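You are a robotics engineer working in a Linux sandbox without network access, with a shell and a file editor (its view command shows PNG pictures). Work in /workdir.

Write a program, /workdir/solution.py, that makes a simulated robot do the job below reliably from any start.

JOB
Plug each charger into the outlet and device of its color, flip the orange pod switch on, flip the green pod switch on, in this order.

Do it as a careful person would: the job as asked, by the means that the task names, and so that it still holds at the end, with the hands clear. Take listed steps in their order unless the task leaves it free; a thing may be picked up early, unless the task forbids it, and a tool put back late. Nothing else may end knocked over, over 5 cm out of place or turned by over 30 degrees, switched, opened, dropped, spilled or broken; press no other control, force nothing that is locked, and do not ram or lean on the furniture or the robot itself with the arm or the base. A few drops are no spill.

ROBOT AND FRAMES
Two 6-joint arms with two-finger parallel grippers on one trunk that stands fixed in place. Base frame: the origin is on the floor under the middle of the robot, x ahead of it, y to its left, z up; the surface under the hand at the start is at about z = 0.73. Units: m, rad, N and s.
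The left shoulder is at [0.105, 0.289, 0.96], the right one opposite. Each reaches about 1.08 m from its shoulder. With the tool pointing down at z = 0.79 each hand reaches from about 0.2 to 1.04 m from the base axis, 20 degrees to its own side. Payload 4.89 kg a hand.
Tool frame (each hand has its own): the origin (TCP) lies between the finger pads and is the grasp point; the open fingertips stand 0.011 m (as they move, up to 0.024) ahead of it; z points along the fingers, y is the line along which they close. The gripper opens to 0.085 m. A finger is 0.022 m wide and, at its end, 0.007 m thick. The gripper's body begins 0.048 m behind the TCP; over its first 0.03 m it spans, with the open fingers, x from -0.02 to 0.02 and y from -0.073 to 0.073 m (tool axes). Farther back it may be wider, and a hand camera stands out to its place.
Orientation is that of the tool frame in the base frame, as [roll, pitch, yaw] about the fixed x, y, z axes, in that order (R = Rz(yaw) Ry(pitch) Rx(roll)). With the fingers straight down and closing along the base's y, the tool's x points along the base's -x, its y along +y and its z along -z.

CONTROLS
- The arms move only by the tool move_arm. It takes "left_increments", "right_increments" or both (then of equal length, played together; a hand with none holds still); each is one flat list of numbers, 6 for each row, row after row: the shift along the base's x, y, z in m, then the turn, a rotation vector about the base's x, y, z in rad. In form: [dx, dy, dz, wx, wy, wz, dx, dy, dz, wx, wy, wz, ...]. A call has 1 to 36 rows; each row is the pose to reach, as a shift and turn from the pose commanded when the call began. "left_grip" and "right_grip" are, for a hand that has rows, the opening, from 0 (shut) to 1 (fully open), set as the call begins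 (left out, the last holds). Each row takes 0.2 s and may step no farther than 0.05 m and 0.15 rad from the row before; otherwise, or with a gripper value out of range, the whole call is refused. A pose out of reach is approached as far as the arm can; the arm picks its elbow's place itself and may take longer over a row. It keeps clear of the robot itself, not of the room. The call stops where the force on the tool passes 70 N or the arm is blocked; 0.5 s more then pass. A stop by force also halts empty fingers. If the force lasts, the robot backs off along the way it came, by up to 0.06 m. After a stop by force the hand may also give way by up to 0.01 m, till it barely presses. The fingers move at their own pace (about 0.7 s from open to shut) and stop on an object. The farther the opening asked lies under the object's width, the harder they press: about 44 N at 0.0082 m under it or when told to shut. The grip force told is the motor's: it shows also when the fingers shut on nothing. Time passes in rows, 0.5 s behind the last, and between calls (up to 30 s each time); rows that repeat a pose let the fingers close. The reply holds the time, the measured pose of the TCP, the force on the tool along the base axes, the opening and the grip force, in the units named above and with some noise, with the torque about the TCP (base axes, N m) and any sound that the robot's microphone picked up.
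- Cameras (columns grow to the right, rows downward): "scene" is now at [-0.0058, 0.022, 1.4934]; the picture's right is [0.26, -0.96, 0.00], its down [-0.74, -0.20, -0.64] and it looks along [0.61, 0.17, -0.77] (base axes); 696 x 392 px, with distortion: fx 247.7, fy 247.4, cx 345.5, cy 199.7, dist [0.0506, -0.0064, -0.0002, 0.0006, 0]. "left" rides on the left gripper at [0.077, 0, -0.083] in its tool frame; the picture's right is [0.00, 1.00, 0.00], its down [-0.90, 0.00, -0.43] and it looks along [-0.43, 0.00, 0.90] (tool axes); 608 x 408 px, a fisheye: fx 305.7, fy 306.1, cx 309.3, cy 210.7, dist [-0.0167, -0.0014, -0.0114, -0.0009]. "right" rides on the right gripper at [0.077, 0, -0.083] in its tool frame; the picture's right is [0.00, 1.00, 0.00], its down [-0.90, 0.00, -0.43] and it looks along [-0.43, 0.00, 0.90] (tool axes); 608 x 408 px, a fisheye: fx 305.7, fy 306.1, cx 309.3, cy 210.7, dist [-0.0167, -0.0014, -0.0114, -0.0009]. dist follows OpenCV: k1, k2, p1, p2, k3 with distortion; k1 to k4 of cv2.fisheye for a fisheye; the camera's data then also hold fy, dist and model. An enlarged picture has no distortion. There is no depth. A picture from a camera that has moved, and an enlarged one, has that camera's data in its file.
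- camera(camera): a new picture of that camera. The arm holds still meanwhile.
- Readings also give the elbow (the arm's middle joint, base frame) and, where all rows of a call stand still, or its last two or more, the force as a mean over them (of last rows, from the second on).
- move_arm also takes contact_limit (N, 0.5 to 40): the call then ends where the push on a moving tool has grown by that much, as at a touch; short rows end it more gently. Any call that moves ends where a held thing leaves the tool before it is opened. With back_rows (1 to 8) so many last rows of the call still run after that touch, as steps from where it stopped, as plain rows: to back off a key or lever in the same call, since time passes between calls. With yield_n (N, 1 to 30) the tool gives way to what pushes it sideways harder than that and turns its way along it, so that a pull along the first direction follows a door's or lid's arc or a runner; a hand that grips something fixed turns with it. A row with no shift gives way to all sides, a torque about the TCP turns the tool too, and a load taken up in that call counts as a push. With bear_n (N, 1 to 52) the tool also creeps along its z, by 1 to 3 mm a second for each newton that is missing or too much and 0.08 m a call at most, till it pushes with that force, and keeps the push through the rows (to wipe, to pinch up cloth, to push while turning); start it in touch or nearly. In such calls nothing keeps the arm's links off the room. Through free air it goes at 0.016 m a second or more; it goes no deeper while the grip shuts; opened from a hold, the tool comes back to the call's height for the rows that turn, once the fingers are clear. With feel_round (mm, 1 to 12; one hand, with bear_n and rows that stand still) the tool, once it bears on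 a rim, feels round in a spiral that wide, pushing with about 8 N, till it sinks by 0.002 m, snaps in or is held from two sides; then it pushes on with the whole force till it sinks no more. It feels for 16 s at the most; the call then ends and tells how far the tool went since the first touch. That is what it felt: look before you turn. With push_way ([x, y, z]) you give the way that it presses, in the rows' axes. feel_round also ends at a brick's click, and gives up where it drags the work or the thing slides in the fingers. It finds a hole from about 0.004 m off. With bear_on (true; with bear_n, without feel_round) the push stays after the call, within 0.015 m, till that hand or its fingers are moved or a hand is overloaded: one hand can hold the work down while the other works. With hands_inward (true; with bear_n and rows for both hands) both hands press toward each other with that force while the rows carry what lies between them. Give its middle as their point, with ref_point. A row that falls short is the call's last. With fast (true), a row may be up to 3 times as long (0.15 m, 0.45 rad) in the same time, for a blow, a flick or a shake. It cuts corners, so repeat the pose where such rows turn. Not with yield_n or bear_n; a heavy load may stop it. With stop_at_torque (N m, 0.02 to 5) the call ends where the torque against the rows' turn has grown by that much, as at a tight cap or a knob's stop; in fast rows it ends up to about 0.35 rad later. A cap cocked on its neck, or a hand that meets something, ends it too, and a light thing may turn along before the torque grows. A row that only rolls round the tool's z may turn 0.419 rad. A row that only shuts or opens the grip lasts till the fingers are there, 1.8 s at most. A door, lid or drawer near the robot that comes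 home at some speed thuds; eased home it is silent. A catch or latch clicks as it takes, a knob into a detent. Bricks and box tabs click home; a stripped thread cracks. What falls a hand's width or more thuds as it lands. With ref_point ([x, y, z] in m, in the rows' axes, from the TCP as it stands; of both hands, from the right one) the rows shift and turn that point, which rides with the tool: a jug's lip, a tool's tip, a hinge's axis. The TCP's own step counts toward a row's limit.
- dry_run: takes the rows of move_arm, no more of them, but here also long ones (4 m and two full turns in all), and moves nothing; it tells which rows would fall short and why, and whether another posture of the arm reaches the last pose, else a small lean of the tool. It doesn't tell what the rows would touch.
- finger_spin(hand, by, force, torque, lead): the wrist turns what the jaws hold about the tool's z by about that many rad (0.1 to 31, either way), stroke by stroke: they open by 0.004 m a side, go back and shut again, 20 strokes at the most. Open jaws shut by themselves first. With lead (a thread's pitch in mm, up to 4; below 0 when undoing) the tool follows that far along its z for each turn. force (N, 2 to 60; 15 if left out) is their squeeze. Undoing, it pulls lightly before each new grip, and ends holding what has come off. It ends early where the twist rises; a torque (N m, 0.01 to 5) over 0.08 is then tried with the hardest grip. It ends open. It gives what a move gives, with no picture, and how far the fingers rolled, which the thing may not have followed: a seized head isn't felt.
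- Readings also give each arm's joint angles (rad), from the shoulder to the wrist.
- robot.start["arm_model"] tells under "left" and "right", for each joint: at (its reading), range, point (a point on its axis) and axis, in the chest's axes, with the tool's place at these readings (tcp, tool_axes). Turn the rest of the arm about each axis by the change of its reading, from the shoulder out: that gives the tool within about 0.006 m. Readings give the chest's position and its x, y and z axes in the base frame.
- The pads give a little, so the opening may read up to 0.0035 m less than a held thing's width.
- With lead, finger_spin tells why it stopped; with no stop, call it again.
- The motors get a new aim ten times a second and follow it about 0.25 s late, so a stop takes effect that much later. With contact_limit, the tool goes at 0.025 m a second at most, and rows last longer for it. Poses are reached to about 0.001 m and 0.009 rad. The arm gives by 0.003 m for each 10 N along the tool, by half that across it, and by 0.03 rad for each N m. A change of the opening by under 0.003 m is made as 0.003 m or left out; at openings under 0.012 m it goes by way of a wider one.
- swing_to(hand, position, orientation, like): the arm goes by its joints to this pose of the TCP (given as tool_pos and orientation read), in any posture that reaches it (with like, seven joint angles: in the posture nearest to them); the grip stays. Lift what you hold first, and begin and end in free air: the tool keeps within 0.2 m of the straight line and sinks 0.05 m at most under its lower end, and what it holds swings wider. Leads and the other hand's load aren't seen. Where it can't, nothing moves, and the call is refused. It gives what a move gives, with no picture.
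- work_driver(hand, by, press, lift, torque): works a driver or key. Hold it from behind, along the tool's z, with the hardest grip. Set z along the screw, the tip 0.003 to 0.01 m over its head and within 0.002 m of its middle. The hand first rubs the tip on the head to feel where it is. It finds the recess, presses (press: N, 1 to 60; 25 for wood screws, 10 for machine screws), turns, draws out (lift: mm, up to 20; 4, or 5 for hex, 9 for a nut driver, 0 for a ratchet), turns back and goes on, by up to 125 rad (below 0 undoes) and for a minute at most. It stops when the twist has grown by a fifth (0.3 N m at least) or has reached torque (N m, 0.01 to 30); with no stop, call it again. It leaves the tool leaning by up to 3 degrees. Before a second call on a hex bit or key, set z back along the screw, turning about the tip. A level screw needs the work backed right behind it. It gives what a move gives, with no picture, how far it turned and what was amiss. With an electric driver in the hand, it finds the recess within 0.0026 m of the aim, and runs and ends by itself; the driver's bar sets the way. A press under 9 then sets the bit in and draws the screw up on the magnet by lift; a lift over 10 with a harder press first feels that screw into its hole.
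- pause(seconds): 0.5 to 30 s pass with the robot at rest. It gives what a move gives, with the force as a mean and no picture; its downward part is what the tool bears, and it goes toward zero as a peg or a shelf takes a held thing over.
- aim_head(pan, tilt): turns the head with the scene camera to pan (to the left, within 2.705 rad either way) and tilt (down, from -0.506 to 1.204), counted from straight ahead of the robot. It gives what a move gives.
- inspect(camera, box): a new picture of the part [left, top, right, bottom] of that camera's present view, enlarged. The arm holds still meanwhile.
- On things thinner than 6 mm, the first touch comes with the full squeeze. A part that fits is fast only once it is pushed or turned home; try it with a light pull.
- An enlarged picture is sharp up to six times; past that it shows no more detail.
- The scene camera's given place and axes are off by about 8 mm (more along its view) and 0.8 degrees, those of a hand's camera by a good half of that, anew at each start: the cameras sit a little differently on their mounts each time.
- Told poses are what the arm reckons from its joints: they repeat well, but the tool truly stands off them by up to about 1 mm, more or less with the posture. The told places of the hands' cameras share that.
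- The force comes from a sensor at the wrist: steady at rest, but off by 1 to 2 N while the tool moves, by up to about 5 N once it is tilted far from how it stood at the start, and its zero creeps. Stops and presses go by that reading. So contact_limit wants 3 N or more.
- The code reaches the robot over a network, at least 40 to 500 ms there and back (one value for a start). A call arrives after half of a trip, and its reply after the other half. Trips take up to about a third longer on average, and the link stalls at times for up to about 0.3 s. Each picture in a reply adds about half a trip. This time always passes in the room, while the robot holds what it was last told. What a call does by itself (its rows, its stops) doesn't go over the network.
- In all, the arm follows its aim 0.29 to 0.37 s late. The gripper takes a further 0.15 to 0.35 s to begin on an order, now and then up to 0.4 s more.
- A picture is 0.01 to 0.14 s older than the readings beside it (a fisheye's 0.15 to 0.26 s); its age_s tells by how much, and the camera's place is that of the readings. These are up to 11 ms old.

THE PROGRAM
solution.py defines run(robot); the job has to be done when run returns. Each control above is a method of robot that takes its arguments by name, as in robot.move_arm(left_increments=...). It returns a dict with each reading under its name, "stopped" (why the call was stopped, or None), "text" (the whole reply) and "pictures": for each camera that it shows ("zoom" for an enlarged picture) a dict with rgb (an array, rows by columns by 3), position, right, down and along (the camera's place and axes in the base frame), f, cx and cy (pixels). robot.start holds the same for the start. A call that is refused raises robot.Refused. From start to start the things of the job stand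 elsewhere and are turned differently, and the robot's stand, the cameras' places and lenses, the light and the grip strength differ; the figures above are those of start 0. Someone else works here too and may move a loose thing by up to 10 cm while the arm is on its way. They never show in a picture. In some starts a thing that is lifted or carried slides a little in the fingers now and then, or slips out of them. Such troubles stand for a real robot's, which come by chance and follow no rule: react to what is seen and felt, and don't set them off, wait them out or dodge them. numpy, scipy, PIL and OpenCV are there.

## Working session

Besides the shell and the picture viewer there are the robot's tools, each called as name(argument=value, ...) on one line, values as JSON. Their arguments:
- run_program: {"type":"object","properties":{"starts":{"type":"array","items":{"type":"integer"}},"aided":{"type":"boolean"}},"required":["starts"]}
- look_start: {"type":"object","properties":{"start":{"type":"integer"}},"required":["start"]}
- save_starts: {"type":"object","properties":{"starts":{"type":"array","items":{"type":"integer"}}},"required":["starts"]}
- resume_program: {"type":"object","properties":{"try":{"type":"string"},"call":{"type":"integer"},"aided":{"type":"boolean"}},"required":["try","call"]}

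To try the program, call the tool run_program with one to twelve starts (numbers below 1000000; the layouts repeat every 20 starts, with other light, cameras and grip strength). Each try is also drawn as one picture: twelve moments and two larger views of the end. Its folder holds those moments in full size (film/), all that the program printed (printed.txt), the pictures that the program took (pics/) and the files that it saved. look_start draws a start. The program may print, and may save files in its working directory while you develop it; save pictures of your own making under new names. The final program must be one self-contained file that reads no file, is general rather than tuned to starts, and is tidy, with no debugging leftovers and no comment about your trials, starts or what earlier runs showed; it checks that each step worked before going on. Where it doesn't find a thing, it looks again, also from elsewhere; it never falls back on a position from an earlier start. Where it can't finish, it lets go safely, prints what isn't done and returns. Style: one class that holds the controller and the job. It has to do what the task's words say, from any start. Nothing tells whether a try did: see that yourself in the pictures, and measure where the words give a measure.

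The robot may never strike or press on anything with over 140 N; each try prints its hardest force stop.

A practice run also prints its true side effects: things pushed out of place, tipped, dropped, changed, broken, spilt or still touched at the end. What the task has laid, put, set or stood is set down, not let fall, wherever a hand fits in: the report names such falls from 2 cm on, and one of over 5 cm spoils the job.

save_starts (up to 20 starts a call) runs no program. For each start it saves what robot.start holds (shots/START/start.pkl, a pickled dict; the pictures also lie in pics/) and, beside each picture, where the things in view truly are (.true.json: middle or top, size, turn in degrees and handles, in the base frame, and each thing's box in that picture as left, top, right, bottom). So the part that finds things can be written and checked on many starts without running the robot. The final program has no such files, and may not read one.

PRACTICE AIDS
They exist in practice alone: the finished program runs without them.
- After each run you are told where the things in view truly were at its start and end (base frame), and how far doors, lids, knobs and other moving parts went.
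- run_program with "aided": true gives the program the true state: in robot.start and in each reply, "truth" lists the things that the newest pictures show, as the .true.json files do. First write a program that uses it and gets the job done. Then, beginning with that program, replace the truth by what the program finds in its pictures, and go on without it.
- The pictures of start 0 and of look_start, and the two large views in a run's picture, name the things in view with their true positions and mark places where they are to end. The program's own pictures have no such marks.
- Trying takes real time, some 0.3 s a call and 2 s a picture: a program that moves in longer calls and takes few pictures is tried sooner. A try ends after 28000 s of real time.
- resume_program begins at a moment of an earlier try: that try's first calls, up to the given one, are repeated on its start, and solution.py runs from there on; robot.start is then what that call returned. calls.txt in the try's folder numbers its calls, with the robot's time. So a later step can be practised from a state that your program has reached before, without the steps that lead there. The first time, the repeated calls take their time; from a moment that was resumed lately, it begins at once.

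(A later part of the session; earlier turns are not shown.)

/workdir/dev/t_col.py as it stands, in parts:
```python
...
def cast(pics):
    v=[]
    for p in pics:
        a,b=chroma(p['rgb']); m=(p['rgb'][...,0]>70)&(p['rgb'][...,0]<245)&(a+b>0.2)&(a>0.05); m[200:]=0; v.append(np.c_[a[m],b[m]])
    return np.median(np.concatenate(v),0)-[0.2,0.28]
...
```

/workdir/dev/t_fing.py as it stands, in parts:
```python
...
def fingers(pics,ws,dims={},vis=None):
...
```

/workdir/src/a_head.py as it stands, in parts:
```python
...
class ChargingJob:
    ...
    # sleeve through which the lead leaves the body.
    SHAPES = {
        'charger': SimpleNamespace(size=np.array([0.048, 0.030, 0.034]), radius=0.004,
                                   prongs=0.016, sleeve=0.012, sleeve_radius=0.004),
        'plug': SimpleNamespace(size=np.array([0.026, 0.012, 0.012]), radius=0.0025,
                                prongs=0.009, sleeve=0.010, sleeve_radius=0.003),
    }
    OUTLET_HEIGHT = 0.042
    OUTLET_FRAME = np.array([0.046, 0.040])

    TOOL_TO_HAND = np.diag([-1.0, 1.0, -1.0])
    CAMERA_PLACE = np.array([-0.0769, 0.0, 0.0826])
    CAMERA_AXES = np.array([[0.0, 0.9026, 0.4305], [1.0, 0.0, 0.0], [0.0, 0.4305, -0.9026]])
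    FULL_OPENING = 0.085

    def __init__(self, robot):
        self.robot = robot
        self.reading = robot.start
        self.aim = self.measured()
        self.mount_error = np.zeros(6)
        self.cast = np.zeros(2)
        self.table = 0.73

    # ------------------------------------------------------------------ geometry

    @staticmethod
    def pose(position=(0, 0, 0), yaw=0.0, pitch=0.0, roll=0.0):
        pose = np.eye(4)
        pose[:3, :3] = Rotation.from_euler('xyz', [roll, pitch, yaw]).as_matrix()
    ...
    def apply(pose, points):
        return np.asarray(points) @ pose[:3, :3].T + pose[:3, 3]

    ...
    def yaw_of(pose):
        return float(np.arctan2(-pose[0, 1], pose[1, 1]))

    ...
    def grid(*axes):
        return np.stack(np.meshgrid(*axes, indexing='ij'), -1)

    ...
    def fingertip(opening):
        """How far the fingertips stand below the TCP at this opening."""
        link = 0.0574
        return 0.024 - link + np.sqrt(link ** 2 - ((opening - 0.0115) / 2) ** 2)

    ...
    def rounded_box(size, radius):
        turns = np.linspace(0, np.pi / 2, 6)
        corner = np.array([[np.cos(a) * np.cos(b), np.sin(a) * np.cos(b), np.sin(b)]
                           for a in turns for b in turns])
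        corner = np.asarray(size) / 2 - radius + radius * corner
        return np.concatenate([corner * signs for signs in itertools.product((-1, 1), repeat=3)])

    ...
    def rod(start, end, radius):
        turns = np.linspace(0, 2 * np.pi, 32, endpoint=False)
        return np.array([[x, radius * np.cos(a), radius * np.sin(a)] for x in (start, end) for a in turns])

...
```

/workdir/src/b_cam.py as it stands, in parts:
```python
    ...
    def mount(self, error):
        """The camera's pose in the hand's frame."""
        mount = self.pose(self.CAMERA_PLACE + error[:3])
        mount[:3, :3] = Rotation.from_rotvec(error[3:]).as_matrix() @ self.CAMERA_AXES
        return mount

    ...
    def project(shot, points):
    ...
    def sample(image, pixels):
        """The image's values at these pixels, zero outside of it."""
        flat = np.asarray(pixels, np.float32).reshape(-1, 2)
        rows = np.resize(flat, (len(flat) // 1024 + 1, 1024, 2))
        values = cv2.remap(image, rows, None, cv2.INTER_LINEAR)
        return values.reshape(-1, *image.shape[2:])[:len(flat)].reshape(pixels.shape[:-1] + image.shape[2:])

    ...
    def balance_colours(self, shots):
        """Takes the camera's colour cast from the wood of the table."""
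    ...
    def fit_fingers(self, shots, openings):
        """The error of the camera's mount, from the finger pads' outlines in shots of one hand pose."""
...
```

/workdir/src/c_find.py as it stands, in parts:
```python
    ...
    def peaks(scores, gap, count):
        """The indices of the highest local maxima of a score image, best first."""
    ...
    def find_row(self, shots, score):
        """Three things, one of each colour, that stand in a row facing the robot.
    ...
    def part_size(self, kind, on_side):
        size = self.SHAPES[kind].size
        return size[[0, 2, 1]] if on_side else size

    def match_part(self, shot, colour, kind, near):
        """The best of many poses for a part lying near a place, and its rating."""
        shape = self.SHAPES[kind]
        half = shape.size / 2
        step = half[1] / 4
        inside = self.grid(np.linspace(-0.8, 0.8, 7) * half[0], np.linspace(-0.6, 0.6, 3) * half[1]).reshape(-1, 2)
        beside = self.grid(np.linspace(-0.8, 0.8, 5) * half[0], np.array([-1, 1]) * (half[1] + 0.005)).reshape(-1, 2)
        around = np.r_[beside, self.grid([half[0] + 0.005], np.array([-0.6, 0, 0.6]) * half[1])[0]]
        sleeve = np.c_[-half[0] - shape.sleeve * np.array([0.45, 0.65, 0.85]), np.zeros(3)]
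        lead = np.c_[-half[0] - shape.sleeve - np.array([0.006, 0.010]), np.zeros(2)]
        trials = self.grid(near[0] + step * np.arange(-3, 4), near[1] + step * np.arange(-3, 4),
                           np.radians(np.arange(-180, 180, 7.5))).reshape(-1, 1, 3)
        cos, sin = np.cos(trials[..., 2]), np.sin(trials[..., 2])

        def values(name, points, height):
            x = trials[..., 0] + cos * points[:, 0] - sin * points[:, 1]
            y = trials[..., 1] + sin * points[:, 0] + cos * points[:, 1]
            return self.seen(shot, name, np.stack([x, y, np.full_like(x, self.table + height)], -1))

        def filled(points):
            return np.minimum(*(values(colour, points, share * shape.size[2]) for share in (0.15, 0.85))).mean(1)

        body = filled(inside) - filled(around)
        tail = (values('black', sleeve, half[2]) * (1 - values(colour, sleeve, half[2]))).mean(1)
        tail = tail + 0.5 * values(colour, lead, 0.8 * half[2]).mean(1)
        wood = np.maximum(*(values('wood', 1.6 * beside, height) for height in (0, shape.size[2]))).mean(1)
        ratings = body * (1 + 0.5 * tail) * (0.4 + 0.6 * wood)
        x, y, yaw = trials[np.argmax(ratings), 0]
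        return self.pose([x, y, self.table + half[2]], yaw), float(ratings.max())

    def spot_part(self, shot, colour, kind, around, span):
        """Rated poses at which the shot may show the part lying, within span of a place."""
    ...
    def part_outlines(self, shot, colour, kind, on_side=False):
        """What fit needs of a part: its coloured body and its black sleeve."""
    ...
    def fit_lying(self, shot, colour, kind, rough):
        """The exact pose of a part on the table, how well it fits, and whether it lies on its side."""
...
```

```bash
cd /workdir/src; python3 - <<'E'
s=open('c_find.py').read()
s=s.replace("""        wood = np.maximum(*(values('wood', 1.6 * beside, height) for height in (0, shape.size[2]))).mean(1)
        ratings = body * (1 + 0.5 * tail) * (0.4 + 0.6 * wood)
""","""        alone = 1 - values(colour, 1.8 * around, half[2]).mean(1)
        wood = np.maximum(*(values('wood', 1.6 * beside, height) for height in (0, shape.size[2]))).mean(1)
        ratings = body * alone ** 2 * (1 + 0.5 * tail) * (0.3 + 0.7 * wood)
""")
s+='''    def fit_part(self, shot, colour, kind, start, spread, reaches):
        """The pose of a part that is near start, and how well it fits."""
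        def place(values):
            return start @ self.pose(values[:3], *values[3:])

        values, quality = self.fit(self.part_outlines(shot, colour, kind), place, spread, reaches)
        return place(values), quality

    def face_grid(self, frame, across, up, step):
        """Points on the upright plane through a frame's origin, rows running upward."""
        return self.apply(frame, self.grid([0], np.arange(-across, across, step), np.arange(-up, up, step))[0]
                          .transpose(1, 0, 2))

    def fit_outlet(self, shots, colour, rough):
        """The middle of an outlet, from its frame and its two slots, and how well they fit."""
        def everywhere(points, _):
            return np.ones(len(points), bool)

        def plate(size, radius):
            return self.rounded_box([2 * radius, *size], radius) * [0, 1, 1]

        outlines = []
        for shot in shots:
            tint = self.maps(shot)['chroma'] @ np.float32(self.HUES[colour])
            outlines += [(shot, tint, plate(self.OUTLET_FRAME, 0.004), everywhere),
                         (shot, -tint, plate(self.OUTLET_FRAME - 0.008, 0.001), everywhere)]

        def place(values):
            return rough @ self.pose(values[:3], values[3])

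        values, quality = self.fit(outlines, place, [0.01, 0.01, 0.005, 0.1], (70, 50, 30, 15, 8, 4))
        return place(values), quality

    def port_image(self, shot, colour):
        """An image that is bright on a device's coloured shell and dark on what is set into it."""
        maps = self.maps(shot)
        return maps[colour] * np.sqrt(maps['level'])

    def spot_ports(self, shot, colour, rough, across):
        """Places on a device's front, best first, where a round hole is set into its colour."""
        step = 0.00025
        points = self.face_grid(rough, across, 0.025, step)
        shell = self.sample(self.port_image(shot, colour), self.project(shot, points))
        hole = cv2.GaussianBlur(shell, (0, 0), 0.0012 / step)
        shell = cv2.GaussianBlur(shell, (0, 0), 0.0005 / step)
        turns = np.linspace(0, 2 * np.pi, 12, endpoint=False)
        ring = np.sort([np.roll(shell, np.round(0.005 / step * np.array([np.cos(a), np.sin(a)])).astype(int), (0, 1))
                        for a in turns], 0)[:3].mean(0)
        scores = (ring - hole) / (ring + 2)
        return [points[index] for index in self.peaks(scores, 31, 3) if scores[index] > 0.25]

    def fit_port(self, shots, colour, rough):
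        """The middle of a round port, and how well it fits."""
        outlines = [(shot, -self.port_image(shot, colour), self.rod(0, 0, 0.003),
                     lambda points, _: np.ones(len(points), bool)) for shot in shots]

        def place(values):
            return rough @ self.pose(values[:3]) @ np.diag([1, 1 + values[3], 1 + values[3], 1])

        values, quality = self.fit(outlines, place, [0.005, 0.005, 0.005, 0.2], (14, 8, 4))
        return rough @ self.pose(values[:3]), quality

    @staticmethod
    def triangulate(shots, points):
        """Where the sight lines from each shot through its point meet, and by how much they miss."""
        origins = [shot.camera[:3, 3] for shot in shots]
        ways = [(point - origin) / np.linalg.norm(point - origin) for point, origin in zip(points, origins)]
        across = [np.eye(3) - np.outer(way, way) for way in ways]
        meeting = np.linalg.solve(sum(across), sum(a @ origin for a, origin in zip(across, origins)))
        return meeting, max(np.linalg.norm(a @ (meeting - origin)) for a, origin in zip(across, origins))

    def spot_knobs(self, shot, colour, pod_top):
        """Places on a pod's top, best first, where a small black block stands."""
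        step = 0.00025
        points = self.apply(pod_top, self.grid(np.arange(-0.03, 0.03, step), np.arange(-0.025, 0.025, step),
                                               [self.KNOB[2] / 2])[:, :, 0])
        level, shell = (self.seen(shot, name, points) for name in ('level', colour))
        knob = cv2.blur(level * (1 + shell), (15, 21))
        sides = np.minimum(*(np.roll(cv2.blur(level * shell, (9, 21)), shift, 1) for shift in (-18, 18)))
        scores = (sides - knob) / (sides + 20)
        return [points[index] for index in self.peaks(scores, 31, 3) if scores[index] > 0.15]

    def fit_knob(self, shots, rough):
        """The middle of a switch's knob, and how well it fits."""
        outlines = [(shot, -self.maps(shot)['level'], self.rounded_box(self.KNOB, 0.0005),
                     lambda points, _: np.ones(len(points), bool)) for shot in shots]
        values, quality = self.fit(outlines, lambda values: rough @ self.pose(values), [0.003] * 3, (14, 8, 4))
        return rough @ self.pose(values), quality

'''
open('c_find.py','w').write(s)
s=open('a_head.py').read()
s=s.replace("    OUTLET_FRAME = np.array([0.046, 0.040])\n","    OUTLET_FRAME = np.array([0.046, 0.040])\n    KNOB = np.array([0.0045, 0.0045, 0.0055])\n")
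s=s.replace("""        self.aim = self.measured()
""","")
s=s.replace("        self.table = 0.73\n","""        self.table = 0.73
        self.sockets = {}
        self.lying = {}
        self.seated = set()
        self.switched = []
        self.held = None
""")
open('a_head.py','w').write(s)
E
cat > d_move.py <<'E'
    # ------------------------------------------------------------------ moving and looking

    def hand(self, side='left'):
        pose = self.pose(self.reading[side + '_tool_pos'])
        pose[:3, :3] = Rotation.from_euler('xyz', self.reading[side + '_orientation']).as_matrix() @ self.TOOL_TO_HAND
        return pose

    def force(self):
        return np.array(self.reading['left_ft_force'], float)

    def width(self):
        return float(self.reading['left_gripper_width'])

    def heard(self, sound):
        return any(line.startswith('heard') and sound in line for line in self.reading['text'].splitlines())

    def way_to(self, target, side='left'):
        now = self.hand(side)
        return target[:3, 3] - now[:3, 3], Rotation.from_matrix(target[:3, :3] @ now[:3, :3].T).as_rotvec()

    def shift(self, way=(0, 0, 0), turn=(0, 0, 0), opening=None, step=0.04, hold=0, side='left', **options):
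        """Moves the hand's commanded pose in a straight line. Returns whether it ran to its end."""
        count = int(np.ceil(max(np.linalg.norm(way) / step, np.linalg.norm(turn) / min(4 * step, 0.13), 1)))
        count = min(count, 36 - hold)
        rows = np.outer(np.minimum(np.arange(1, count + hold + 1) / count, 1), np.r_[way, turn])
        options[side + '_increments'] = rows.ravel().tolist()
        if opening is not None:
            options[side + '_grip'] = float(np.clip(opening / self.FULL_OPENING, 0, 1))
        self.reading = self.robot.move_arm(**options)
        return not self.reading['stopped']

    def go(self, target, side='left', **options):
        """Moves the hand through free air to a pose."""
        for _ in range(3):
            if not self.shift(*self.way_to(target, side), side=side, **options):
                raise RuntimeError(f"the arm was stopped: {self.reading['stopped']}")
            way, turn = self.way_to(target, side)
            if np.linalg.norm(way) < 0.003 and np.linalg.norm(turn) < 0.03:
                return
        raise RuntimeError('a pose is out of reach')

    def set_opening(self, opening):
        self.shift(opening=opening, hold=4)

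    def raised(self, pose, height):
        return self.pose([0, 0, height]) @ pose

    def travel(self, target, **options):
        """Takes the empty hand to a pose by a way that stays above all that is on the table."""
        now = self.hand()
        if now[2, 3] < self.table + self.HOVER - 0.01:
            self.go(self.raised(now, self.table + self.HOVER - now[2, 3]), step=0.02)
        if abs(self.yaw_of(target) - self.yaw_of(now)) > 2.8:
            self.go(self.pose((self.hand()[:3, 3] + target[:3, 3]) / 2))
        self.go(target, hold=2, **options)

    def look(self):
        self.reading = {**self.reading, **self.robot.camera(camera='left')}
        return self.shot_of(self.reading['pictures']['left'])

    def zoom(self, point, span):
        """An enlarged shot of all within span of a point."""
        lens = self.shot_of(self.robot.start['pictures']['left'])
        lens.camera = self.hand() @ self.mount(self.mount_error)
        size = np.array(lens.rgb.shape[1::-1]) - 1
        half = np.clip(lens.focal[0] * span / np.linalg.norm(point - lens.camera[:3, 3]), 50, size.min() / 2)
        middle = np.clip(self.project(lens, point), half, size - half)
        box = [int(value) for value in np.r_[middle - half, middle + half]]
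        self.reading = {**self.reading, **self.robot.inspect(camera='left', box=box)}
        return self.shot_of(self.reading['pictures']['zoom'])

    def look_down(self, x, y):
        """A wide shot of the table from above a place."""
        hand = self.pose(pitch=-0.3)
        hand[:3, 3] = [x, y, self.table + 0.32] - self.apply(hand, self.CAMERA_PLACE)
        self.travel(hand, opening=self.FULL_OPENING)
        return self.look()

    def look_from_both_sides(self, frame, back, span, apart=0.028):
        """Two enlarged shots of a frame's origin, with the hand turned as it will work there."""
        shots = []
        sides = (-1, 1) if self.apply(np.linalg.inv(frame), self.hand()[:3, 3])[1] < 0 else (1, -1)
        for side in sides:
            hand = frame @ self.pose([-back, side * apart, 0])
            hand[2, 3] = self.table + self.HOVER - 0.008
            self.travel(hand, opening=self.FULL_OPENING)
            shots.append(self.zoom(frame[:3, 3], span))
        return shots

E
cat > e_setup.py <<'E'
    # ------------------------------------------------------------------ getting to know the place

    def calibrate(self):
        """Finds how the hand's camera really sits, from the fingers seen against the table."""
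        for x, y in ((0.33, 0.28), (0.28, 0.12), (0.28, 0.5), (0.42, 0.2)):
            self.travel(self.pose([x, y, self.table + 0.14]), opening=self.FULL_OPENING)
            shots, openings = [], []
            for opening, span in ((self.FULL_OPENING, 0.052), (0.028, 0.032)):
                self.set_opening(opening)
                shots.append(self.zoom(self.apply(self.hand(), [0, 0, -0.005]), span))
                openings.append(self.width())
            error, quality = self.fit_fingers(shots, openings)
            if quality > 0.7:
                self.mount_error = error
                return
        raise RuntimeError("the fingers can't be made out in the hand's camera")

    def viewpoints(self, round_):
        """Places to look down from. Each round has its own."""
        ahead, aside = ((0, 0), (0.07, 0.12), (-0.06, -0.12))[round_ % 3]
        return [(x + ahead, y + aside) for x, y in
                ((0.28, 0.3), (0.28, 0.55), (0.52, 0.55), (0.52, 0.3), (0.52, 0.05), (0.28, 0.05))]

    def locate_outlet(self, colour, rough):
        for back, apart in ((0.05, 0.028), (0.05, 0.035), (0.07, 0.02)):
            shots = self.look_from_both_sides(rough, back, 0.045, apart)
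            found, quality = self.fit_outlet(shots, colour, rough)
            if quality > 0.6:
                return found[:3, 3]
        raise RuntimeError(f'the {colour} outlet was not found')

    def locate_port(self, colour, rough):
        for back, apart in ((0.06, 0.015), (0.075, 0.03)):
            hand = rough @ self.pose([-back, apart - 0.015, 0])
            hand[2, 3] = self.table + self.HOVER
            self.travel(hand, opening=self.FULL_OPENING)
            for place in self.spot_ports(self.zoom(rough[:3, 3], 0.075), colour, rough, 0.07):
                near = self.pose(place, self.yaw_of(rough))
                shots = self.look_from_both_sides(near, back - 0.02, 0.028)
                for pair in itertools.product(*(self.spot_ports(shot, colour, near, 0.015) for shot in shots)):
                    meeting, miss = self.triangulate(shots, pair)
                    if miss < 0.001 and np.linalg.norm(meeting - place) < 0.03:
                        found, quality = self.fit_port(shots, colour, self.pose(meeting, self.yaw_of(rough)))
                        if quality > 0.6:
                            return found[:3, 3]
        raise RuntimeError(f'the port of the {colour} device was not found')

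    @staticmethod
    def facing(places):
        """The heading that meets a row of places squarely."""
        places = np.array(list(places))
        return -float(np.arctan(np.polyfit(places[:, 1], places[:, 0], 1)[0]))

    def locate_sockets(self, outlets, devices):
        """Measures the three outlets and the three ports from close by."""
        yaw = self.facing(outlets.values())
        found = {colour: self.locate_outlet(colour, self.pose(place + [0, 0, self.OUTLET_HEIGHT], yaw))
                 for colour, place in sorted(outlets.items(), key=lambda item: -item[1][1])}
        yaw = self.facing(found.values())
        self.table = float(np.median([place[2] for place in found.values()])) - self.OUTLET_HEIGHT
        self.sockets = {(colour, 'charger'): self.pose(place, yaw) for colour, place in found.items()}
        found = {colour: self.locate_port(colour, self.pose(place + [0, 0, 0.04], yaw))
                 for colour, place in sorted(devices.items(), key=lambda item: -item[1][1])}
        yaw = self.facing(found.values())
        self.sockets.update({(colour, 'plug'): self.pose(place, yaw) for colour, place in found.items()})

    def prepare(self):
        """Clears the right arm away, calibrates, and finds the sockets and the chargers."""
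        self.go(self.pose([0.42, -0.55, 1.1]), side='right')
        self.calibrate()
        for round_ in range(3):
            shots = [self.look_down(*place) for place in self.viewpoints(round_)]
            self.balance_colours(shots)
            outlets, devices = self.find_row(shots, self.outlet_score), self.find_row(shots, self.device_score)
            if outlets and devices:
                try:
                    self.locate_sockets(outlets, devices)
                except RuntimeError as trouble:
                    print(f'{trouble}; looking again')
                    continue
                for shot in shots:
                    self.note_parts(shot, [(colour, 'charger') for colour in self.COLOURS])
                return
        raise RuntimeError('the power strip and the holder were not both found')

    def open_table(self, places):
        """Whether a loose part can lie at these places: not on the fixtures or far behind them."""
        free = np.ones(places.shape[:-1], bool)
        for key, box in self.fixtures().items():
            local = self.apply(np.linalg.inv(box.pose), places)
            free &= (abs(local[..., :2]) > box.half).any(-1) & (local[..., 0] < box.half[0])
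        return free

    def note_parts(self, shot, parts):
        """Keeps, for each of these parts, the most convincing place where it has been seen lying."""
        for part in parts:
            for pose, rating in self.spot_part(shot, *part, shot.camera[:2, 3] + [0.15, 0], 0.28):
                doubted = any(np.linalg.norm(pose[:2, 3] - place) < 0.02 for place in self.decoys[part])
                rating *= 0.5 if doubted else 1
                if rating > (self.lying[part].rating if part in self.lying else 0.3):
                    self.lying[part] = SimpleNamespace(pose=pose, rating=rating, on_side=False)

    def search(self, parts, near):
        """Looks over the table, beginning near a place, until these parts have all been seen."""
        for part in parts:
            self.lying.pop(part, None)
        for round_ in range(3):
            places = [(near[0] - 0.16, near[1])] if round_ == 0 else []
            places += sorted(self.viewpoints(round_), key=lambda place: np.hypot(place[0] + 0.16 - near[0], place[1] - near[1]))
            for x, y in places:
                self.note_parts(self.look_down(max(x, 0.2), y), parts)
                if all(part in self.lying and self.lying[part].rating > 0.85 for part in parts):
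                    return
            if all(part in self.lying for part in parts):
                return
        missing = ', '.join(' '.join(part) for part in parts if part not in self.lying)
        raise RuntimeError(f'not found anywhere on the table: {missing}')

E
cat > f_room.py <<'E'
    # ------------------------------------------------------------------ room for the hand

    @staticmethod
    def box(pose, half, top):
        return SimpleNamespace(pose=pose, half=np.array(half), top=top)

    def home(self, part):
        """The pose of a part that is fully plugged in."""
        return self.sockets[part] @ self.pose([-self.SHAPES[part[1]].size[0] / 2, 0, 0])

    def fixtures(self):
        """The power strip and the holder as upright boxes, by the kind of part that they take."""
        boxes = {}
        for kind, depth, overhang, rise in (('charger', 0.05, 0.047, 0.024), ('plug', 0.06, 0.06, 0.011)):
            sockets = [self.sockets[colour, kind] for colour in self.COLOURS]
            across = [self.apply(np.linalg.inv(sockets[0]), socket[:3, 3])[1] for socket in sockets]
            middle = sockets[0] @ self.pose([depth / 2, (min(across) + max(across)) / 2, 0])
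            boxes[kind] = self.box(middle, [depth / 2, np.ptp(across) / 2 + overhang],
                                   max(socket[2, 3] for socket in sockets) + rise)
        return boxes

    def part_box(self, kind, pose):
        shape = self.SHAPES[kind]
        return self.box(pose, [shape.size[0] / 2 + shape.prongs, shape.size[2] / 2], pose[2, 3] + shape.size[2] / 2)

    def obstacles(self, but):
        """All that stands on the table as upright boxes, but for one part."""
        poses = {part: seen.pose for part, seen in self.lying.items()}
        poses.update({part: self.home(part) for part in self.seated})
        return [*self.fixtures().values(), *(self.part_box(part[1], pose) for part, pose in poses.items() if part != but)]

    def gap_to(self, boxes, points):
        """The smallest level distance from the points to a box that is high enough to meet them."""
        gap = np.inf
        for box in boxes:
            low = points[points[:, 2] < box.top + 0.002]
            if len(low):
                beyond = abs(self.apply(np.linalg.inv(box.pose), low)[:, :2]) - box.half
                gap = min(gap, (np.linalg.norm(np.maximum(beyond, 0), axis=1) + np.minimum(beyond.max(1), 0)).min())
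        return gap

    def gripper_points(self, opening):
        """Points on the outside of the fingers and their links, in the hand's frame."""
        points = []
        for rise, thickness, depth in ((0, 0.007, 0.011), (0.005, 0.013, 0.011), (0.036, 0.019, 0.02),
                                       (0.041, 0.031, 0.02), (0.05, 0.036, 0.02), (0.058, 0.042, 0.02),
                                       (0.07, 0.05, 0.02)):
            across = np.linspace(opening / 2, opening / 2 + thickness, 6)
            points.append(self.grid(np.linspace(-depth, depth, 5), np.r_[-across, across],
                                    [rise - self.fingertip(opening)]).reshape(-1, 3))
        return np.concatenate(points)

    def corridor(self, part):
        """The room in front of a socket that the hand and the part need to plug in."""
        shape = self.SHAPES[part[1]]
        length = shape.size[0] + shape.prongs + shape.sleeve + self.STANDOFF
        middle = self.sockets[part] @ self.pose([-length / 2, 0, 0])
        return self.box(middle, [length / 2, shape.size[1] / 2 + 0.02], np.inf)

    def footprint(self, kind, pose):
        half = self.part_box(kind, pose).half
        return self.apply(pose, self.grid(np.linspace(-1, 1, 9) * half[0], [-half[1], half[1]], [0]).reshape(-1, 3))

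    def blockers(self, part):
        """The loose chargers that lie in front of this part's socket."""
        return [other for other, seen in self.lying.items() if other != part and other[1] == 'charger'
                and self.gap_to([self.corridor(part)], self.footprint('charger', seen.pose)) < 0.003]

    def free_place(self, part, start, yaw):
        """The nearest pose on the table where the part is out of the way and easy to take."""
        kind = part[1]
        boxes = self.obstacles(part) + [self.corridor(other) for other in self.sockets
                                        if other not in self.seated and other != part]
        hand = self.gripper_points(self.SHAPES[kind].size[2] + 0.02)
        hand[:, 2] -= hand[:, 2].min()
        front = self.sockets[part][0, 3]
        places = self.grid(np.arange(front - 0.34, front - 0.07, 0.015), start[1] + np.arange(-0.12, 0.121, 0.015))
        best = None
        for place in sorted(places.reshape(-1, 2), key=lambda place: np.linalg.norm(place - start[:2])):
            pose = self.pose([*place, self.table], yaw)
            gap = self.gap_to(boxes, np.r_[self.apply(pose, hand), self.footprint(kind, pose)])
            if best is None or gap > best[0]:
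                best = gap, pose
            if gap > 0.02:
                break
        return best[1]

E
cat > g_pick.py <<'E'
    # ------------------------------------------------------------------ taking and carrying

    def hand_yaw(self, pose):
        """The hand's heading over a lying part: the part's own, or its reverse if the wrist can't."""
        yaw = self.yaw_of(pose)
        return yaw if abs(yaw) < 2.0 else yaw - np.copysign(np.pi, yaw)

    def examine(self, part):
        """Hovers squarely over a loose part, wherever it is by now, and measures how it lies."""
        colour, kind = part
        near = self.sockets[part][:3, 3] - [0.12, 0, 0]
        for _ in range(8):
            if part not in self.lying:
                self.search([part], near)
            rough = self.lying[part].pose
            near = rough[:3, 3]
            hover = self.pose([*near[:2], self.table + self.HOVER], self.hand_yaw(rough))
            self.travel(hover, opening=0.05)
            shot = self.zoom(near, 0.06)
            spotted = max(self.spot_part(shot, colour, kind, near, 0.05), key=lambda seen: seen[1], default=None)
            found = self.fit_lying(shot, colour, kind, spotted[0]) if spotted and spotted[1] > 0.5 else None
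            if found is None or found.quality < 0.45:
                self.decoys[part].append(near[:2])
                del self.lying[part]
                continue
            found.rating, found.shot = spotted[1], shot
            self.lying[part] = found
            if (np.linalg.norm(found.pose[:2, 3] - near[:2]) < 0.012
                    and abs(np.sin(self.yaw_of(found.pose) - self.yaw_of(hover))) < 0.2
                    and np.cos(self.hand_yaw(found.pose) - self.yaw_of(hover)) > 0):
                return found
        raise RuntimeError(f"the {colour} {kind} can't be made out from close by")

    def lead_under(self, shot, hand, opening, heights):
        """How much of the room that the fingers sweep at these heights shows a lead."""
        across = np.arange(opening / 2 - 0.003, opening / 2 + 0.007, 0.001)
        places = self.apply(hand, self.grid(np.arange(-0.012, 0.0121, 0.001), np.r_[-across, across], [0]))
        shares = []
        for height in heights:
            places[..., 2] = self.table + height
            shares.append(np.mean(np.max([self.seen(shot, colour, places) for colour in self.COLOURS], 0) > 0.6))
        return max(shares)

    def plan_grasp(self, part, seen):
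        """The best grasp that has room, or None. A firm one is good enough to plug in with."""
        size = self.part_size(part[1], seen.on_side)
        boxes = self.obstacles(part)
        yaw = self.hand_yaw(seen.pose)
        square = yaw == self.yaw_of(seen.pose) and not seen.on_side
        if part[1] == 'charger':
            options = itertools.product((-0.003, -0.010, 0.005, -0.018, 0.016), (0.0045, 0.010, 0.017, 0.024))
        else:
            options = itertools.product((-0.004, -0.009, 0.003, 0.009), (0.0015, 0.0045))
        grasps = []
        for (along, rise), slack in itertools.product(options, (0.011, 0.007)):
            opening = size[1] + slack
            hand = self.pose(self.apply(seen.pose, [along, 0, 0]), yaw)
            hand[2, 3] = self.table + rise + self.fingertip(size[1])
            if self.gap_to(boxes, self.apply(hand, self.gripper_points(opening))) < 0.003:
                continue
            firm = square and rise < 0.012 and -0.011 < along < size[0] / 2 - 0.014
            lead = self.lead_under(seen.shot, hand, opening, [0.002]) > 0.01
            cost = (10 * (not firm) + 3 * lead * (1 + (rise < 0.004))
                    + 100 * (abs(along + 0.0035) + rise) + (slack < 0.01))
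            grasps.append(SimpleNamespace(hand=hand, opening=opening, width=size[1], firm=firm, cost=cost))
        return min(grasps, key=lambda grasp: grasp.cost, default=None)

    def take(self, part, seen, grasp):
        """Comes down on a lying part and shuts the fingers on it."""
        self.go(self.raised(grasp.hand, self.table + self.HOVER - 0.008 - grasp.hand[2, 3]),
                opening=grasp.opening, hold=3)
        if not self.shift(*self.way_to(grasp.hand), step=0.01, contact_limit=6):
            raise RuntimeError('the fingers met something on their way down')
        self.held = SimpleNamespace(part=part, width=grasp.width, grip=np.linalg.inv(self.hand()) @ seen.pose)
        self.set_opening(0)
        if not -0.0035 < self.width() - grasp.width < 0.002:
            self.let_go()
            raise RuntimeError(f'the fingers shut on {1000 * self.width():.0f} mm')
        del self.lying[part]

    def let_go(self):
        self.set_opening(max(self.width(), self.held.width) + 0.009)
        self.held = None

    def check_held(self):
        if self.width() < 0.5 * self.held.width:
            part, self.held = self.held.part, None
            self.lying[part] = SimpleNamespace(pose=self.hand(), rating=0, on_side=False)
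            raise RuntimeError('it slipped out of the fingers')

    def carry(self, pose, step=0.02, hold=0):
        """Moves the held part through free air to a pose."""
        try:
            self.go(pose @ np.linalg.inv(self.held.grip), step=step, hold=hold)
        finally:
            self.check_held()

    def lift(self):
        now = self.hand() @ self.held.grip
        half = self.SHAPES[self.held.part[1]].size[2] / 2
        self.carry(self.raised(now, self.table + self.CARRY + half - now[2, 3]), step=0.01)
        return self.hand() @ self.held.grip

    def measure_grip(self):
        """Looks at how the held part sits in the fingers by now."""
        colour, kind = self.held.part
        shape = self.SHAPES[kind]
        aim = self.apply(self.hand() @ self.held.grip, [-0.3 * shape.sleeve, 0, 0])
        shot = self.zoom(aim, 0.5 * shape.size[0] + 0.012)
        self.check_held()
        start = shot.hand @ self.held.grip
        pose, quality = self.fit_part(shot, colour, kind, start, [0.005, 0.001, 0.005, 0.03, 0.15, 0.03],
                                      (60, 40, 25, 15, 8, 4))
        if quality < 0.4:
            raise RuntimeError("how it sits in the fingers can't be made out")
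        self.held.grip = np.linalg.inv(shot.hand) @ pose
        return shot.hand

    def set_down(self, yaw=None):
        """Puts the held part on a free place of the table and lets go of it."""
        part = self.held.part
        now = self.lift()
        place = self.free_place(part, now[:3, 3], self.yaw_of(now) if yaw is None else yaw)
        self.carry(self.raised(place, now[2, 3] - self.table))
        self.shift([0, 0, -self.CARRY - 0.01], step=0.005, contact_limit=4)
        self.lying[part] = SimpleNamespace(pose=self.hand() @ self.held.grip, rating=1, on_side=False)
        self.let_go()

E
cat > h_plug.py <<'E'
    # ------------------------------------------------------------------ plugging in

    def before_socket(self, part, gap):
        """The part's pose with its prongs' tips this far in front of the socket."""
        return self.home(part) @ self.pose([-self.SHAPES[part[1]].prongs - gap, 0, 0])

    def depth(self):
        """How far the held part's prongs are in its socket."""
        part = self.held.part
        return self.apply(np.linalg.inv(self.before_socket(part, 0)), (self.hand() @ self.held.grip)[:3, 3])[0]

    def bring(self):
        """Carries the held part to the front of its socket, around what is plugged in already."""
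        part = self.held.part
        now = self.lift()
        socket = self.sockets[part]
        start = self.apply(np.linalg.inv(socket), now[:3, 3])
        ready = self.apply(np.linalg.inv(socket), self.before_socket(part, 0.03)[:3, 3])
        lane = min(ready[0], -0.06)
        for other in self.seated:
            across = self.apply(np.linalg.inv(socket), self.sockets[other][:3, 3])[1]
            if min(start[1], 0) - 0.05 < across < max(start[1], 0) + 0.05:
                lane = min(lane, -self.corridor(other).half[0] * 2 - 0.04)
        if start[0] > lane:
            self.carry(self.pose(socket[:3, :3] @ [lane - start[0], 0, 0]) @ now)
        if lane < ready[0] - 0.01:
            self.carry(socket @ self.pose([lane, 0, start[2]]))
        self.carry(socket @ self.pose([ready[0], 0, start[2]]), hold=2)
        self.measure_grip()
        self.check_grip_serves()
        self.carry(self.raised(self.before_socket(part, self.STANDOFF), start[2]))

    def check_grip_serves(self):
        """The fingers must stay behind the part's front, cover enough of it and stand about upright."""
        half = self.SHAPES[self.held.part[1]].size / 2
        hand = np.linalg.inv(self.held.grip)
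        tips = self.apply(hand, [[0.011, 0, -self.fingertip(self.held.width)],
                                 [0.011, 0, 0.01 - self.fingertip(self.held.width)],
                                 [-0.011, 0, -self.fingertip(self.held.width)]])
        if (tips[:2, 0].max() > half[0] - 0.002 or tips[0, 0] < 0.012 - half[0] or tips[[0, 2], 2].mean() > 0.0005
                or tips[:, 2].min() < -half[2] - 0.008 or hand[2, 2] < np.cos(0.2)):
            raise RuntimeError('it has slid in the fingers')

    def line_up(self, offset):
        """Sets the prongs just in front of the socket, shifted across it by an offset."""
        target = self.before_socket(self.held.part, 0.003) @ self.pose([0, *offset])
        for _ in range(3):
            self.carry(target, step=0.008, hold=2)
            miss = self.apply(np.linalg.inv(target), (self.hand() @ self.held.grip)[:3, 3])
            if np.linalg.norm(miss[1:]) < 0.0004:
                return

    def find_socket(self):
        """Feels for the socket with a light push until the prongs go in. Returns the resting force."""
        part = self.held.part
        inward = self.sockets[part][:3, 0]
        for offset in self.PROBES:
            self.line_up(np.array(offset) * 0.0014)
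            rest = self.force()
            self.shift(inward * (0.006 - self.depth()), step=0.002, contact_limit=8)
            self.check_held()
            if self.depth() > 0.003:
                return rest
            self.shift(-inward * (0.003 + max(self.depth(), 0)))
        raise RuntimeError("the prongs don't find the socket")

    def push(self, way, rest, travel, limit):
        """Pushes along a way in short steps until something snaps. Returns whether it did."""
        start = self.hand()[:3, 3]
        for _ in range(25):
            left = travel - (self.hand()[:3, 3] - start) @ way
            if (rest - self.force()) @ way > limit or left < -0.003:
                break
            went = self.shift(way * np.clip(left / 2, 0.0015, 0.003))
            if self.heard('snap') or self.heard('click'):
                return True
            if not went:
                break
        return False

    def relax(self, rest):
        """Takes the load off the hand, so that it doesn't lurch when the fingers open."""
        for _ in range(5):
            load = self.force() - rest
            if np.linalg.norm(load) < 2.5:
                return
            self.shift(load / 4500, hold=1)

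    def insert(self):
        part = self.held.part
        rest = self.find_socket()
        snapped = self.push(self.sockets[part][:3, 0], rest, self.SHAPES[part[1]].prongs - self.depth(), 50)
        self.relax(rest)
        self.let_go()
        return snapped

    def gap_at_socket(self, part):
        """How far the part stands out of its socket, or None if it isn't in it."""
        home = self.home(part)
        self.travel(self.pose([*self.apply(home, [-0.01, 0, 0])[:2], self.table + self.HOVER + 0.01], self.yaw_of(home)),
                    opening=0.05)
        shot = self.zoom(home[:3, 3], 0.045)
        pose, quality = self.fit_part(shot, *part, home, [0.005, 0.0005, 0.0003, 0.03, 0.01, 0.01], (50, 30, 15, 8, 4))
        return -self.apply(np.linalg.inv(home), pose[:3, 3])[0] if quality > 0.4 else None

    def plug_in(self, part):
        """One try at a part. It may end with the part only moved to where it is easier to take."""
        seen = self.examine(part)
        grasp = self.plan_grasp(part, seen)
        if grasp is None:
            raise RuntimeError('there is no room for the fingers')
        self.take(part, seen, grasp)
        if not grasp.firm or self.blockers(part):
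            self.set_down()
            return
        self.measure_grip()
        self.bring()
        snapped = self.insert()
        gap = self.gap_at_socket(part)
        if snapped or gap is not None:
            self.seated.add(part)
            print(' '.join(part), 'is plugged in')

    def recover(self):
        """Ends a failed try with nothing in the hand."""
        if self.held and self.depth() > -self.STANDOFF - 0.005:
            self.shift(-self.sockets[self.held.part][:3, 0] * (self.depth() + 0.03), step=0.008)
        if self.held:
            self.set_down()

    def plug_all(self, kind):
        tries = dict.fromkeys(self.COLOURS, 0)
        while True:
            left = [(colour, kind) for colour in self.COLOURS if (colour, kind) not in self.seated]
            if not left:
                return
            unseen = [part for part in left if part not in self.lying]
            if unseen:
                self.search(unseen, self.sockets[unseen[0]][:3, 3] - [0.1, 0.05, 0])
            part = min(left, key=lambda part: (bool(self.blockers(part)), -self.lying[part].pose[0, 3]))
            tries[part[0]] += 1
            if tries[part[0]] > 6:
                raise RuntimeError(f"the {' '.join(part)} won't go in")
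            try:
                self.plug_in(self.blockers(part)[0] if self.blockers(part) else part)
            except RuntimeError as trouble:
                print(f"{' '.join(part)}: {trouble}; trying again")
                self.recover()

E
cat > i_switch.py <<'E'
    # ------------------------------------------------------------------ the switches

    def locate_knob(self, colour):
        """The pose of a pod's knob, and whether it stands at the end of its slot nearest the plug."""
        port = self.sockets[colour, 'plug']
        top = port @ self.pose([0.025, 0, 0.010])
        for back, apart in ((0.0, 0.02), (0.015, 0.028), (-0.01, 0.015)):
            shots = self.look_from_both_sides(top, back, 0.032, apart)
            for pair in itertools.product(*(self.spot_knobs(shot, colour, top) for shot in shots)):
                meeting, miss = self.triangulate(shots, pair)
                if miss < 0.0015 and abs(meeting[2] - top[2, 3]) < 0.01:
                    knob, quality = self.fit_knob(shots, self.pose(meeting, self.yaw_of(port)))
                    if quality > 0.5:
                        ahead = self.apply(knob, self.grid([-0.0065, -0.0055, -0.0045], [-0.0007, 0, 0.0007],
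                                                           [-self.KNOB[2] / 2]))
                        return knob, np.mean([self.seen(shot, colour, ahead) for shot in shots]) > 0.4
        raise RuntimeError(f'the switch of the {colour} pod was not found')

    def switch_on(self, colour):
        """Slides a pod's knob toward its plug with the shut fingers."""
        for _ in range(4):
            knob, is_on = self.locate_knob(colour)
            if is_on:
                self.switched.append(colour)
                print(f'the {colour} pod is switched on')
                return
            behind = knob @ self.pose([self.KNOB[0] / 2 + 0.014, 0, self.fingertip(0) + 0.0013 - self.KNOB[2] / 2])
            self.go(self.raised(behind, 0.018), opening=0, hold=5)
            if self.shift(*self.way_to(behind), step=0.004, hold=1, contact_limit=4):
                rest = self.force()
                self.push(-knob[:3, 0], rest, 0.009, 45)
                self.shift(knob[:3, 0] * (0.003 + np.linalg.norm(self.force() - rest) / 3300), hold=1)
        raise RuntimeError(f"the switch of the {colour} pod won't go on")

    # ------------------------------------------------------------------ the job

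    def run(self):
        try:
            self.prepare()
            self.plug_all('charger')
            self.plug_all('plug')
            for colour in self.SWITCHES:
                self.switch_on(colour)
        except (RuntimeError, self.robot.Refused) as trouble:
            print(f'stopping: {trouble}')
        self.travel(self.pose([0.45, 0.35, self.table + 0.3]), opening=self.FULL_OPENING)


E
cat > z_run.py <<'E'
def run(robot):
    ChargingJob(robot).run()
E
python3 - <<'E'
s=open('a_head.py').read()
s=s.replace("    FULL_OPENING = 0.085\n","""    FULL_OPENING = 0.085

    HOVER = 0.1
    CARRY = 0.042
    STANDOFF = 0.012
    PROBES = ((0, 0), (0, 1), (0, -1), (1, 0), (-1, 0), (0, 2), (0, -2), (1, 1), (-1, -1), (-1, 1), (1, -1))
""")
s=s.replace("        self.seated = set()\n","        self.decoys = {(colour, kind): [] for colour in self.COLOURS for kind in self.SHAPES}\n        self.seated = set()\n")
open('a_head.py','w').write(s)
E
cat > /workdir/dev/tail.py <<'E'
# ---- development harness (not part of the final program)
import pickle, time, traceback, copy
class Spy:
    def __init__(s,r,log): s.r=r; s.log=log; s.start=r.start; s.Refused=r.Refused; s.n=0; s.pics=0
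    def __getattr__(s,name):
        def call(**k):
            out=getattr(s.r,name)(**k); s.n+=1
            for p in out.get('pictures',{}).values(): p['n']=s.pics; s.pics+=1
            if name=='move_arm':
                inc=k.get('left_increments') or k.get('right_increments'); o={a:b for a,b in k.items() if 'increments' not in a}
                extra=[l for l in out['text'].split('\n') if not l.startswith(('left','right','chest','head','t:'))]
                s.log(f"  #{s.n} t{out['t']:.0f} d{np.round(np.array(inc[-6:])*1e3,1).tolist()} {o or ''} p{out['left_tool_pos']} o{out['left_orientation']} F{out['left_ft_force']} w{out['left_gripper_width']} {out['stopped'] or ''} {extra or ''}")
            else: s.log(f"  #{s.n} {name} pic{s.pics-1}")
            return out
        return call
def brief(x,d=0):
    if isinstance(x,np.ndarray):
        if x.shape==(4,4):
            try: return f"<{np.round(x[:3,3]*1e3,1).tolist()} ypr{np.round(Rotation.from_matrix(x[:3,:3]).as_euler('xyz',degrees=True)[::-1],1).tolist()}>"
            except Exception: return '<?>'
        return str(np.round(x,4).tolist()) if x.size<10 else '[..]'
    if isinstance(x,SimpleNamespace): return f'pic{x.n}' if hasattr(x,'rgb') else '{'+' '.join(f'{k}={brief(v)}' for k,v in vars(x).items())+'}'
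    if isinstance(x,(list,tuple)): return '('+' '.join(map(brief,x))+')'
    if isinstance(x,dict): return '{'+' '.join(f'{k}={brief(v)}' for k,v in x.items())+'}'
    if isinstance(x,(float,np.floating)): return f'{x:.4g}'
    return '.' if callable(x) else str(x)
def strip(x):
    if isinstance(x,SimpleNamespace): return ('pic',x.n) if hasattr(x,'rgb') else SimpleNamespace(**{k:strip(v) for k,v in vars(x).items()})
    if isinstance(x,(list,tuple)): return type(x)(map(strip,x))
    return None if callable(x) else copy.deepcopy(x)
def harness(robot,body=None):
    f=open('log.txt','w'); rec=[]
    def log(t): f.write(t+'\n'); f.flush()
    global print
    import builtins
    def print(*a):
        t=' '.join(map(str,a)); log('PRINT '+t)
        if 'is plugged in' not in t and 'is switched on' not in t and 'are done' not in t: builtins.print(t)
    job=ChargingJob(Spy(robot,log))
    so=job.shot_of
    def shot_of(p): s=so(p); s.n=p.get('n',-1); return s
    job.shot_of=shot_of
    def wrap(name,keep):
        fn=getattr(job,name)
        def w(*a,**k):
            if not keep: log(f'> {name} {brief(a)}')
            out=fn(*a,**k)
            if keep:
                log(f'= {name} {brief(a)} -> {brief(out)}')
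                rec.append(dict(name=name,args=strip(a),out=strip(out),mount=job.mount_error.copy(),cast=job.cast.copy(),table=job.table,sockets=dict(job.sockets),held=strip(job.held)))
            elif out is not None or job.held: log(f'< {name} {brief(out)} {brief(job.held) if job.held else ""}')
            return out
        setattr(job,name,w)
    for n in dir(job):
        if n.startswith(('fit_','spot_ports','spot_knobs','find_row')): wrap(n,True)
    for n in 'examine plan_grasp take bring measure_grip find_socket push relax gap_at_socket set_down search switch_on locate_knob recover drag_out tip_over press_home'.split():
        if hasattr(job,n): wrap(n,False)
    try: (body or ChargingJob.run)(job)
    except Exception: print(traceback.format_exc()[-600:])
    log('sockets '+brief(job.sockets)+f' table {job.table:.4f} cpu {time.process_time():.0f}')
    builtins.print(f'seated {len(job.seated)} switched {job.switched}')
    pickle.dump(rec,open('rec.pkl','wb'))
E
cat > /workdir/dev/build.sh <<'E'
#!/bin/bash
# build.sh final | dev [body file]
cd /workdir
if [ "$1" = final ]; then cat src/*.py > solution.py
else cat src/[a-y]_*.py dev/tail.py > solution.py
  if [ -n "$2" ]; then cat $2 >> solution.py; printf '\ndef run(robot): harness(robot,body)\n' >> solution.py; else printf '\ndef run(robot): harness(robot)\n' >> solution.py; fi
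fi
python3 -c "import ast;ast.parse(open('solution.py').read())"; wc -l solution.py
E
chmod +x /workdir/dev/build.sh; /workdir/dev/build.sh dev
```

```text
1177 solution.py
```

run_program(starts=[41])

```text
start 41: the program ran to its end; ended at 212 s after 121 calls; force stops 0; side effects: none; picture: runs/008_start41/film.png
truly, at the start (base frame, m): orange charger lead middle [0.62, 0.227, 0.733]; orange charger middle [0.67, 0.482, 0.747], turned -24.0 degrees; orange charger plug middle [0.621, -0.022, 0.736], turned -168.0 degrees; green charger lead middle [0.568, 0.329, 0.733]; green charger middle [0.597, 0.575, 0.747], turned -19.0 degrees; green charger plug middle [0.589, 0.093, 0.736], turned -163.0 degrees; blue charger lead middle [0.453, 0.263, 0.733]; blue charger middle [0.497, 0.495, 0.747], turned -23.0 degrees; blue charger plug middle [0.46, 0.038, 0.736], turned -167.0 degrees; yellow gear middle [0.624, -0.192, 0.752], turned -90.0 degrees; charging chart middle [0.898, 0.343, 0.863], turned -89.0 degrees; drive housing middle [0.525, -0.27, 0.751], turned -90.0 degrees; receiver module middle [0.678, -0.2, 0.755], turned -90.0 degrees; white gear middle [0.624, -0.26, 0.752], turned -90.0 degrees
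truly, at the end (base frame, m): orange charger lead middle [0.61, 0.184, 0.733]; orange charger middle [0.582, 0.367, 0.749], turned -38.0 degrees; orange charger plug middle [0.62, -0.024, 0.736], turned -164.0 degrees; green charger lead middle [0.582, 0.327, 0.737]; green charger middle [0.698, 0.5, 0.772], turned -90.0 degrees; green charger plug middle [0.589, 0.093, 0.736], turned -163.0 degrees; blue charger lead middle [0.453, 0.263, 0.733]; blue charger middle [0.497, 0.495, 0.747], turned -23.0 degrees; blue charger plug middle [0.46, 0.038, 0.736], turned -167.0 degrees
truly, parts that move: orange pod switch slides from 0 (shut) to 6 (open) mm: -0 at the start, -0 to -0 on the way, -0 at the end; green pod switch slides from 0 (shut) to 6 (open) mm: -0 at the start, -0 to -0 on the way, -0 at the end
orange charger: it slipped out of the fingers; trying again
orange charger: the fingers shut on 44 mm; trying again
orange charger: the fingers shut on 44 mm; trying again
orange charger: the fingers shut on 44 mm; trying again
orange charger: the fingers shut on 44 mm; trying again
orange charger: the fingers shut on 44 mm; trying again
stopping: the orange charger won't go in
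seated 1 switched []
```

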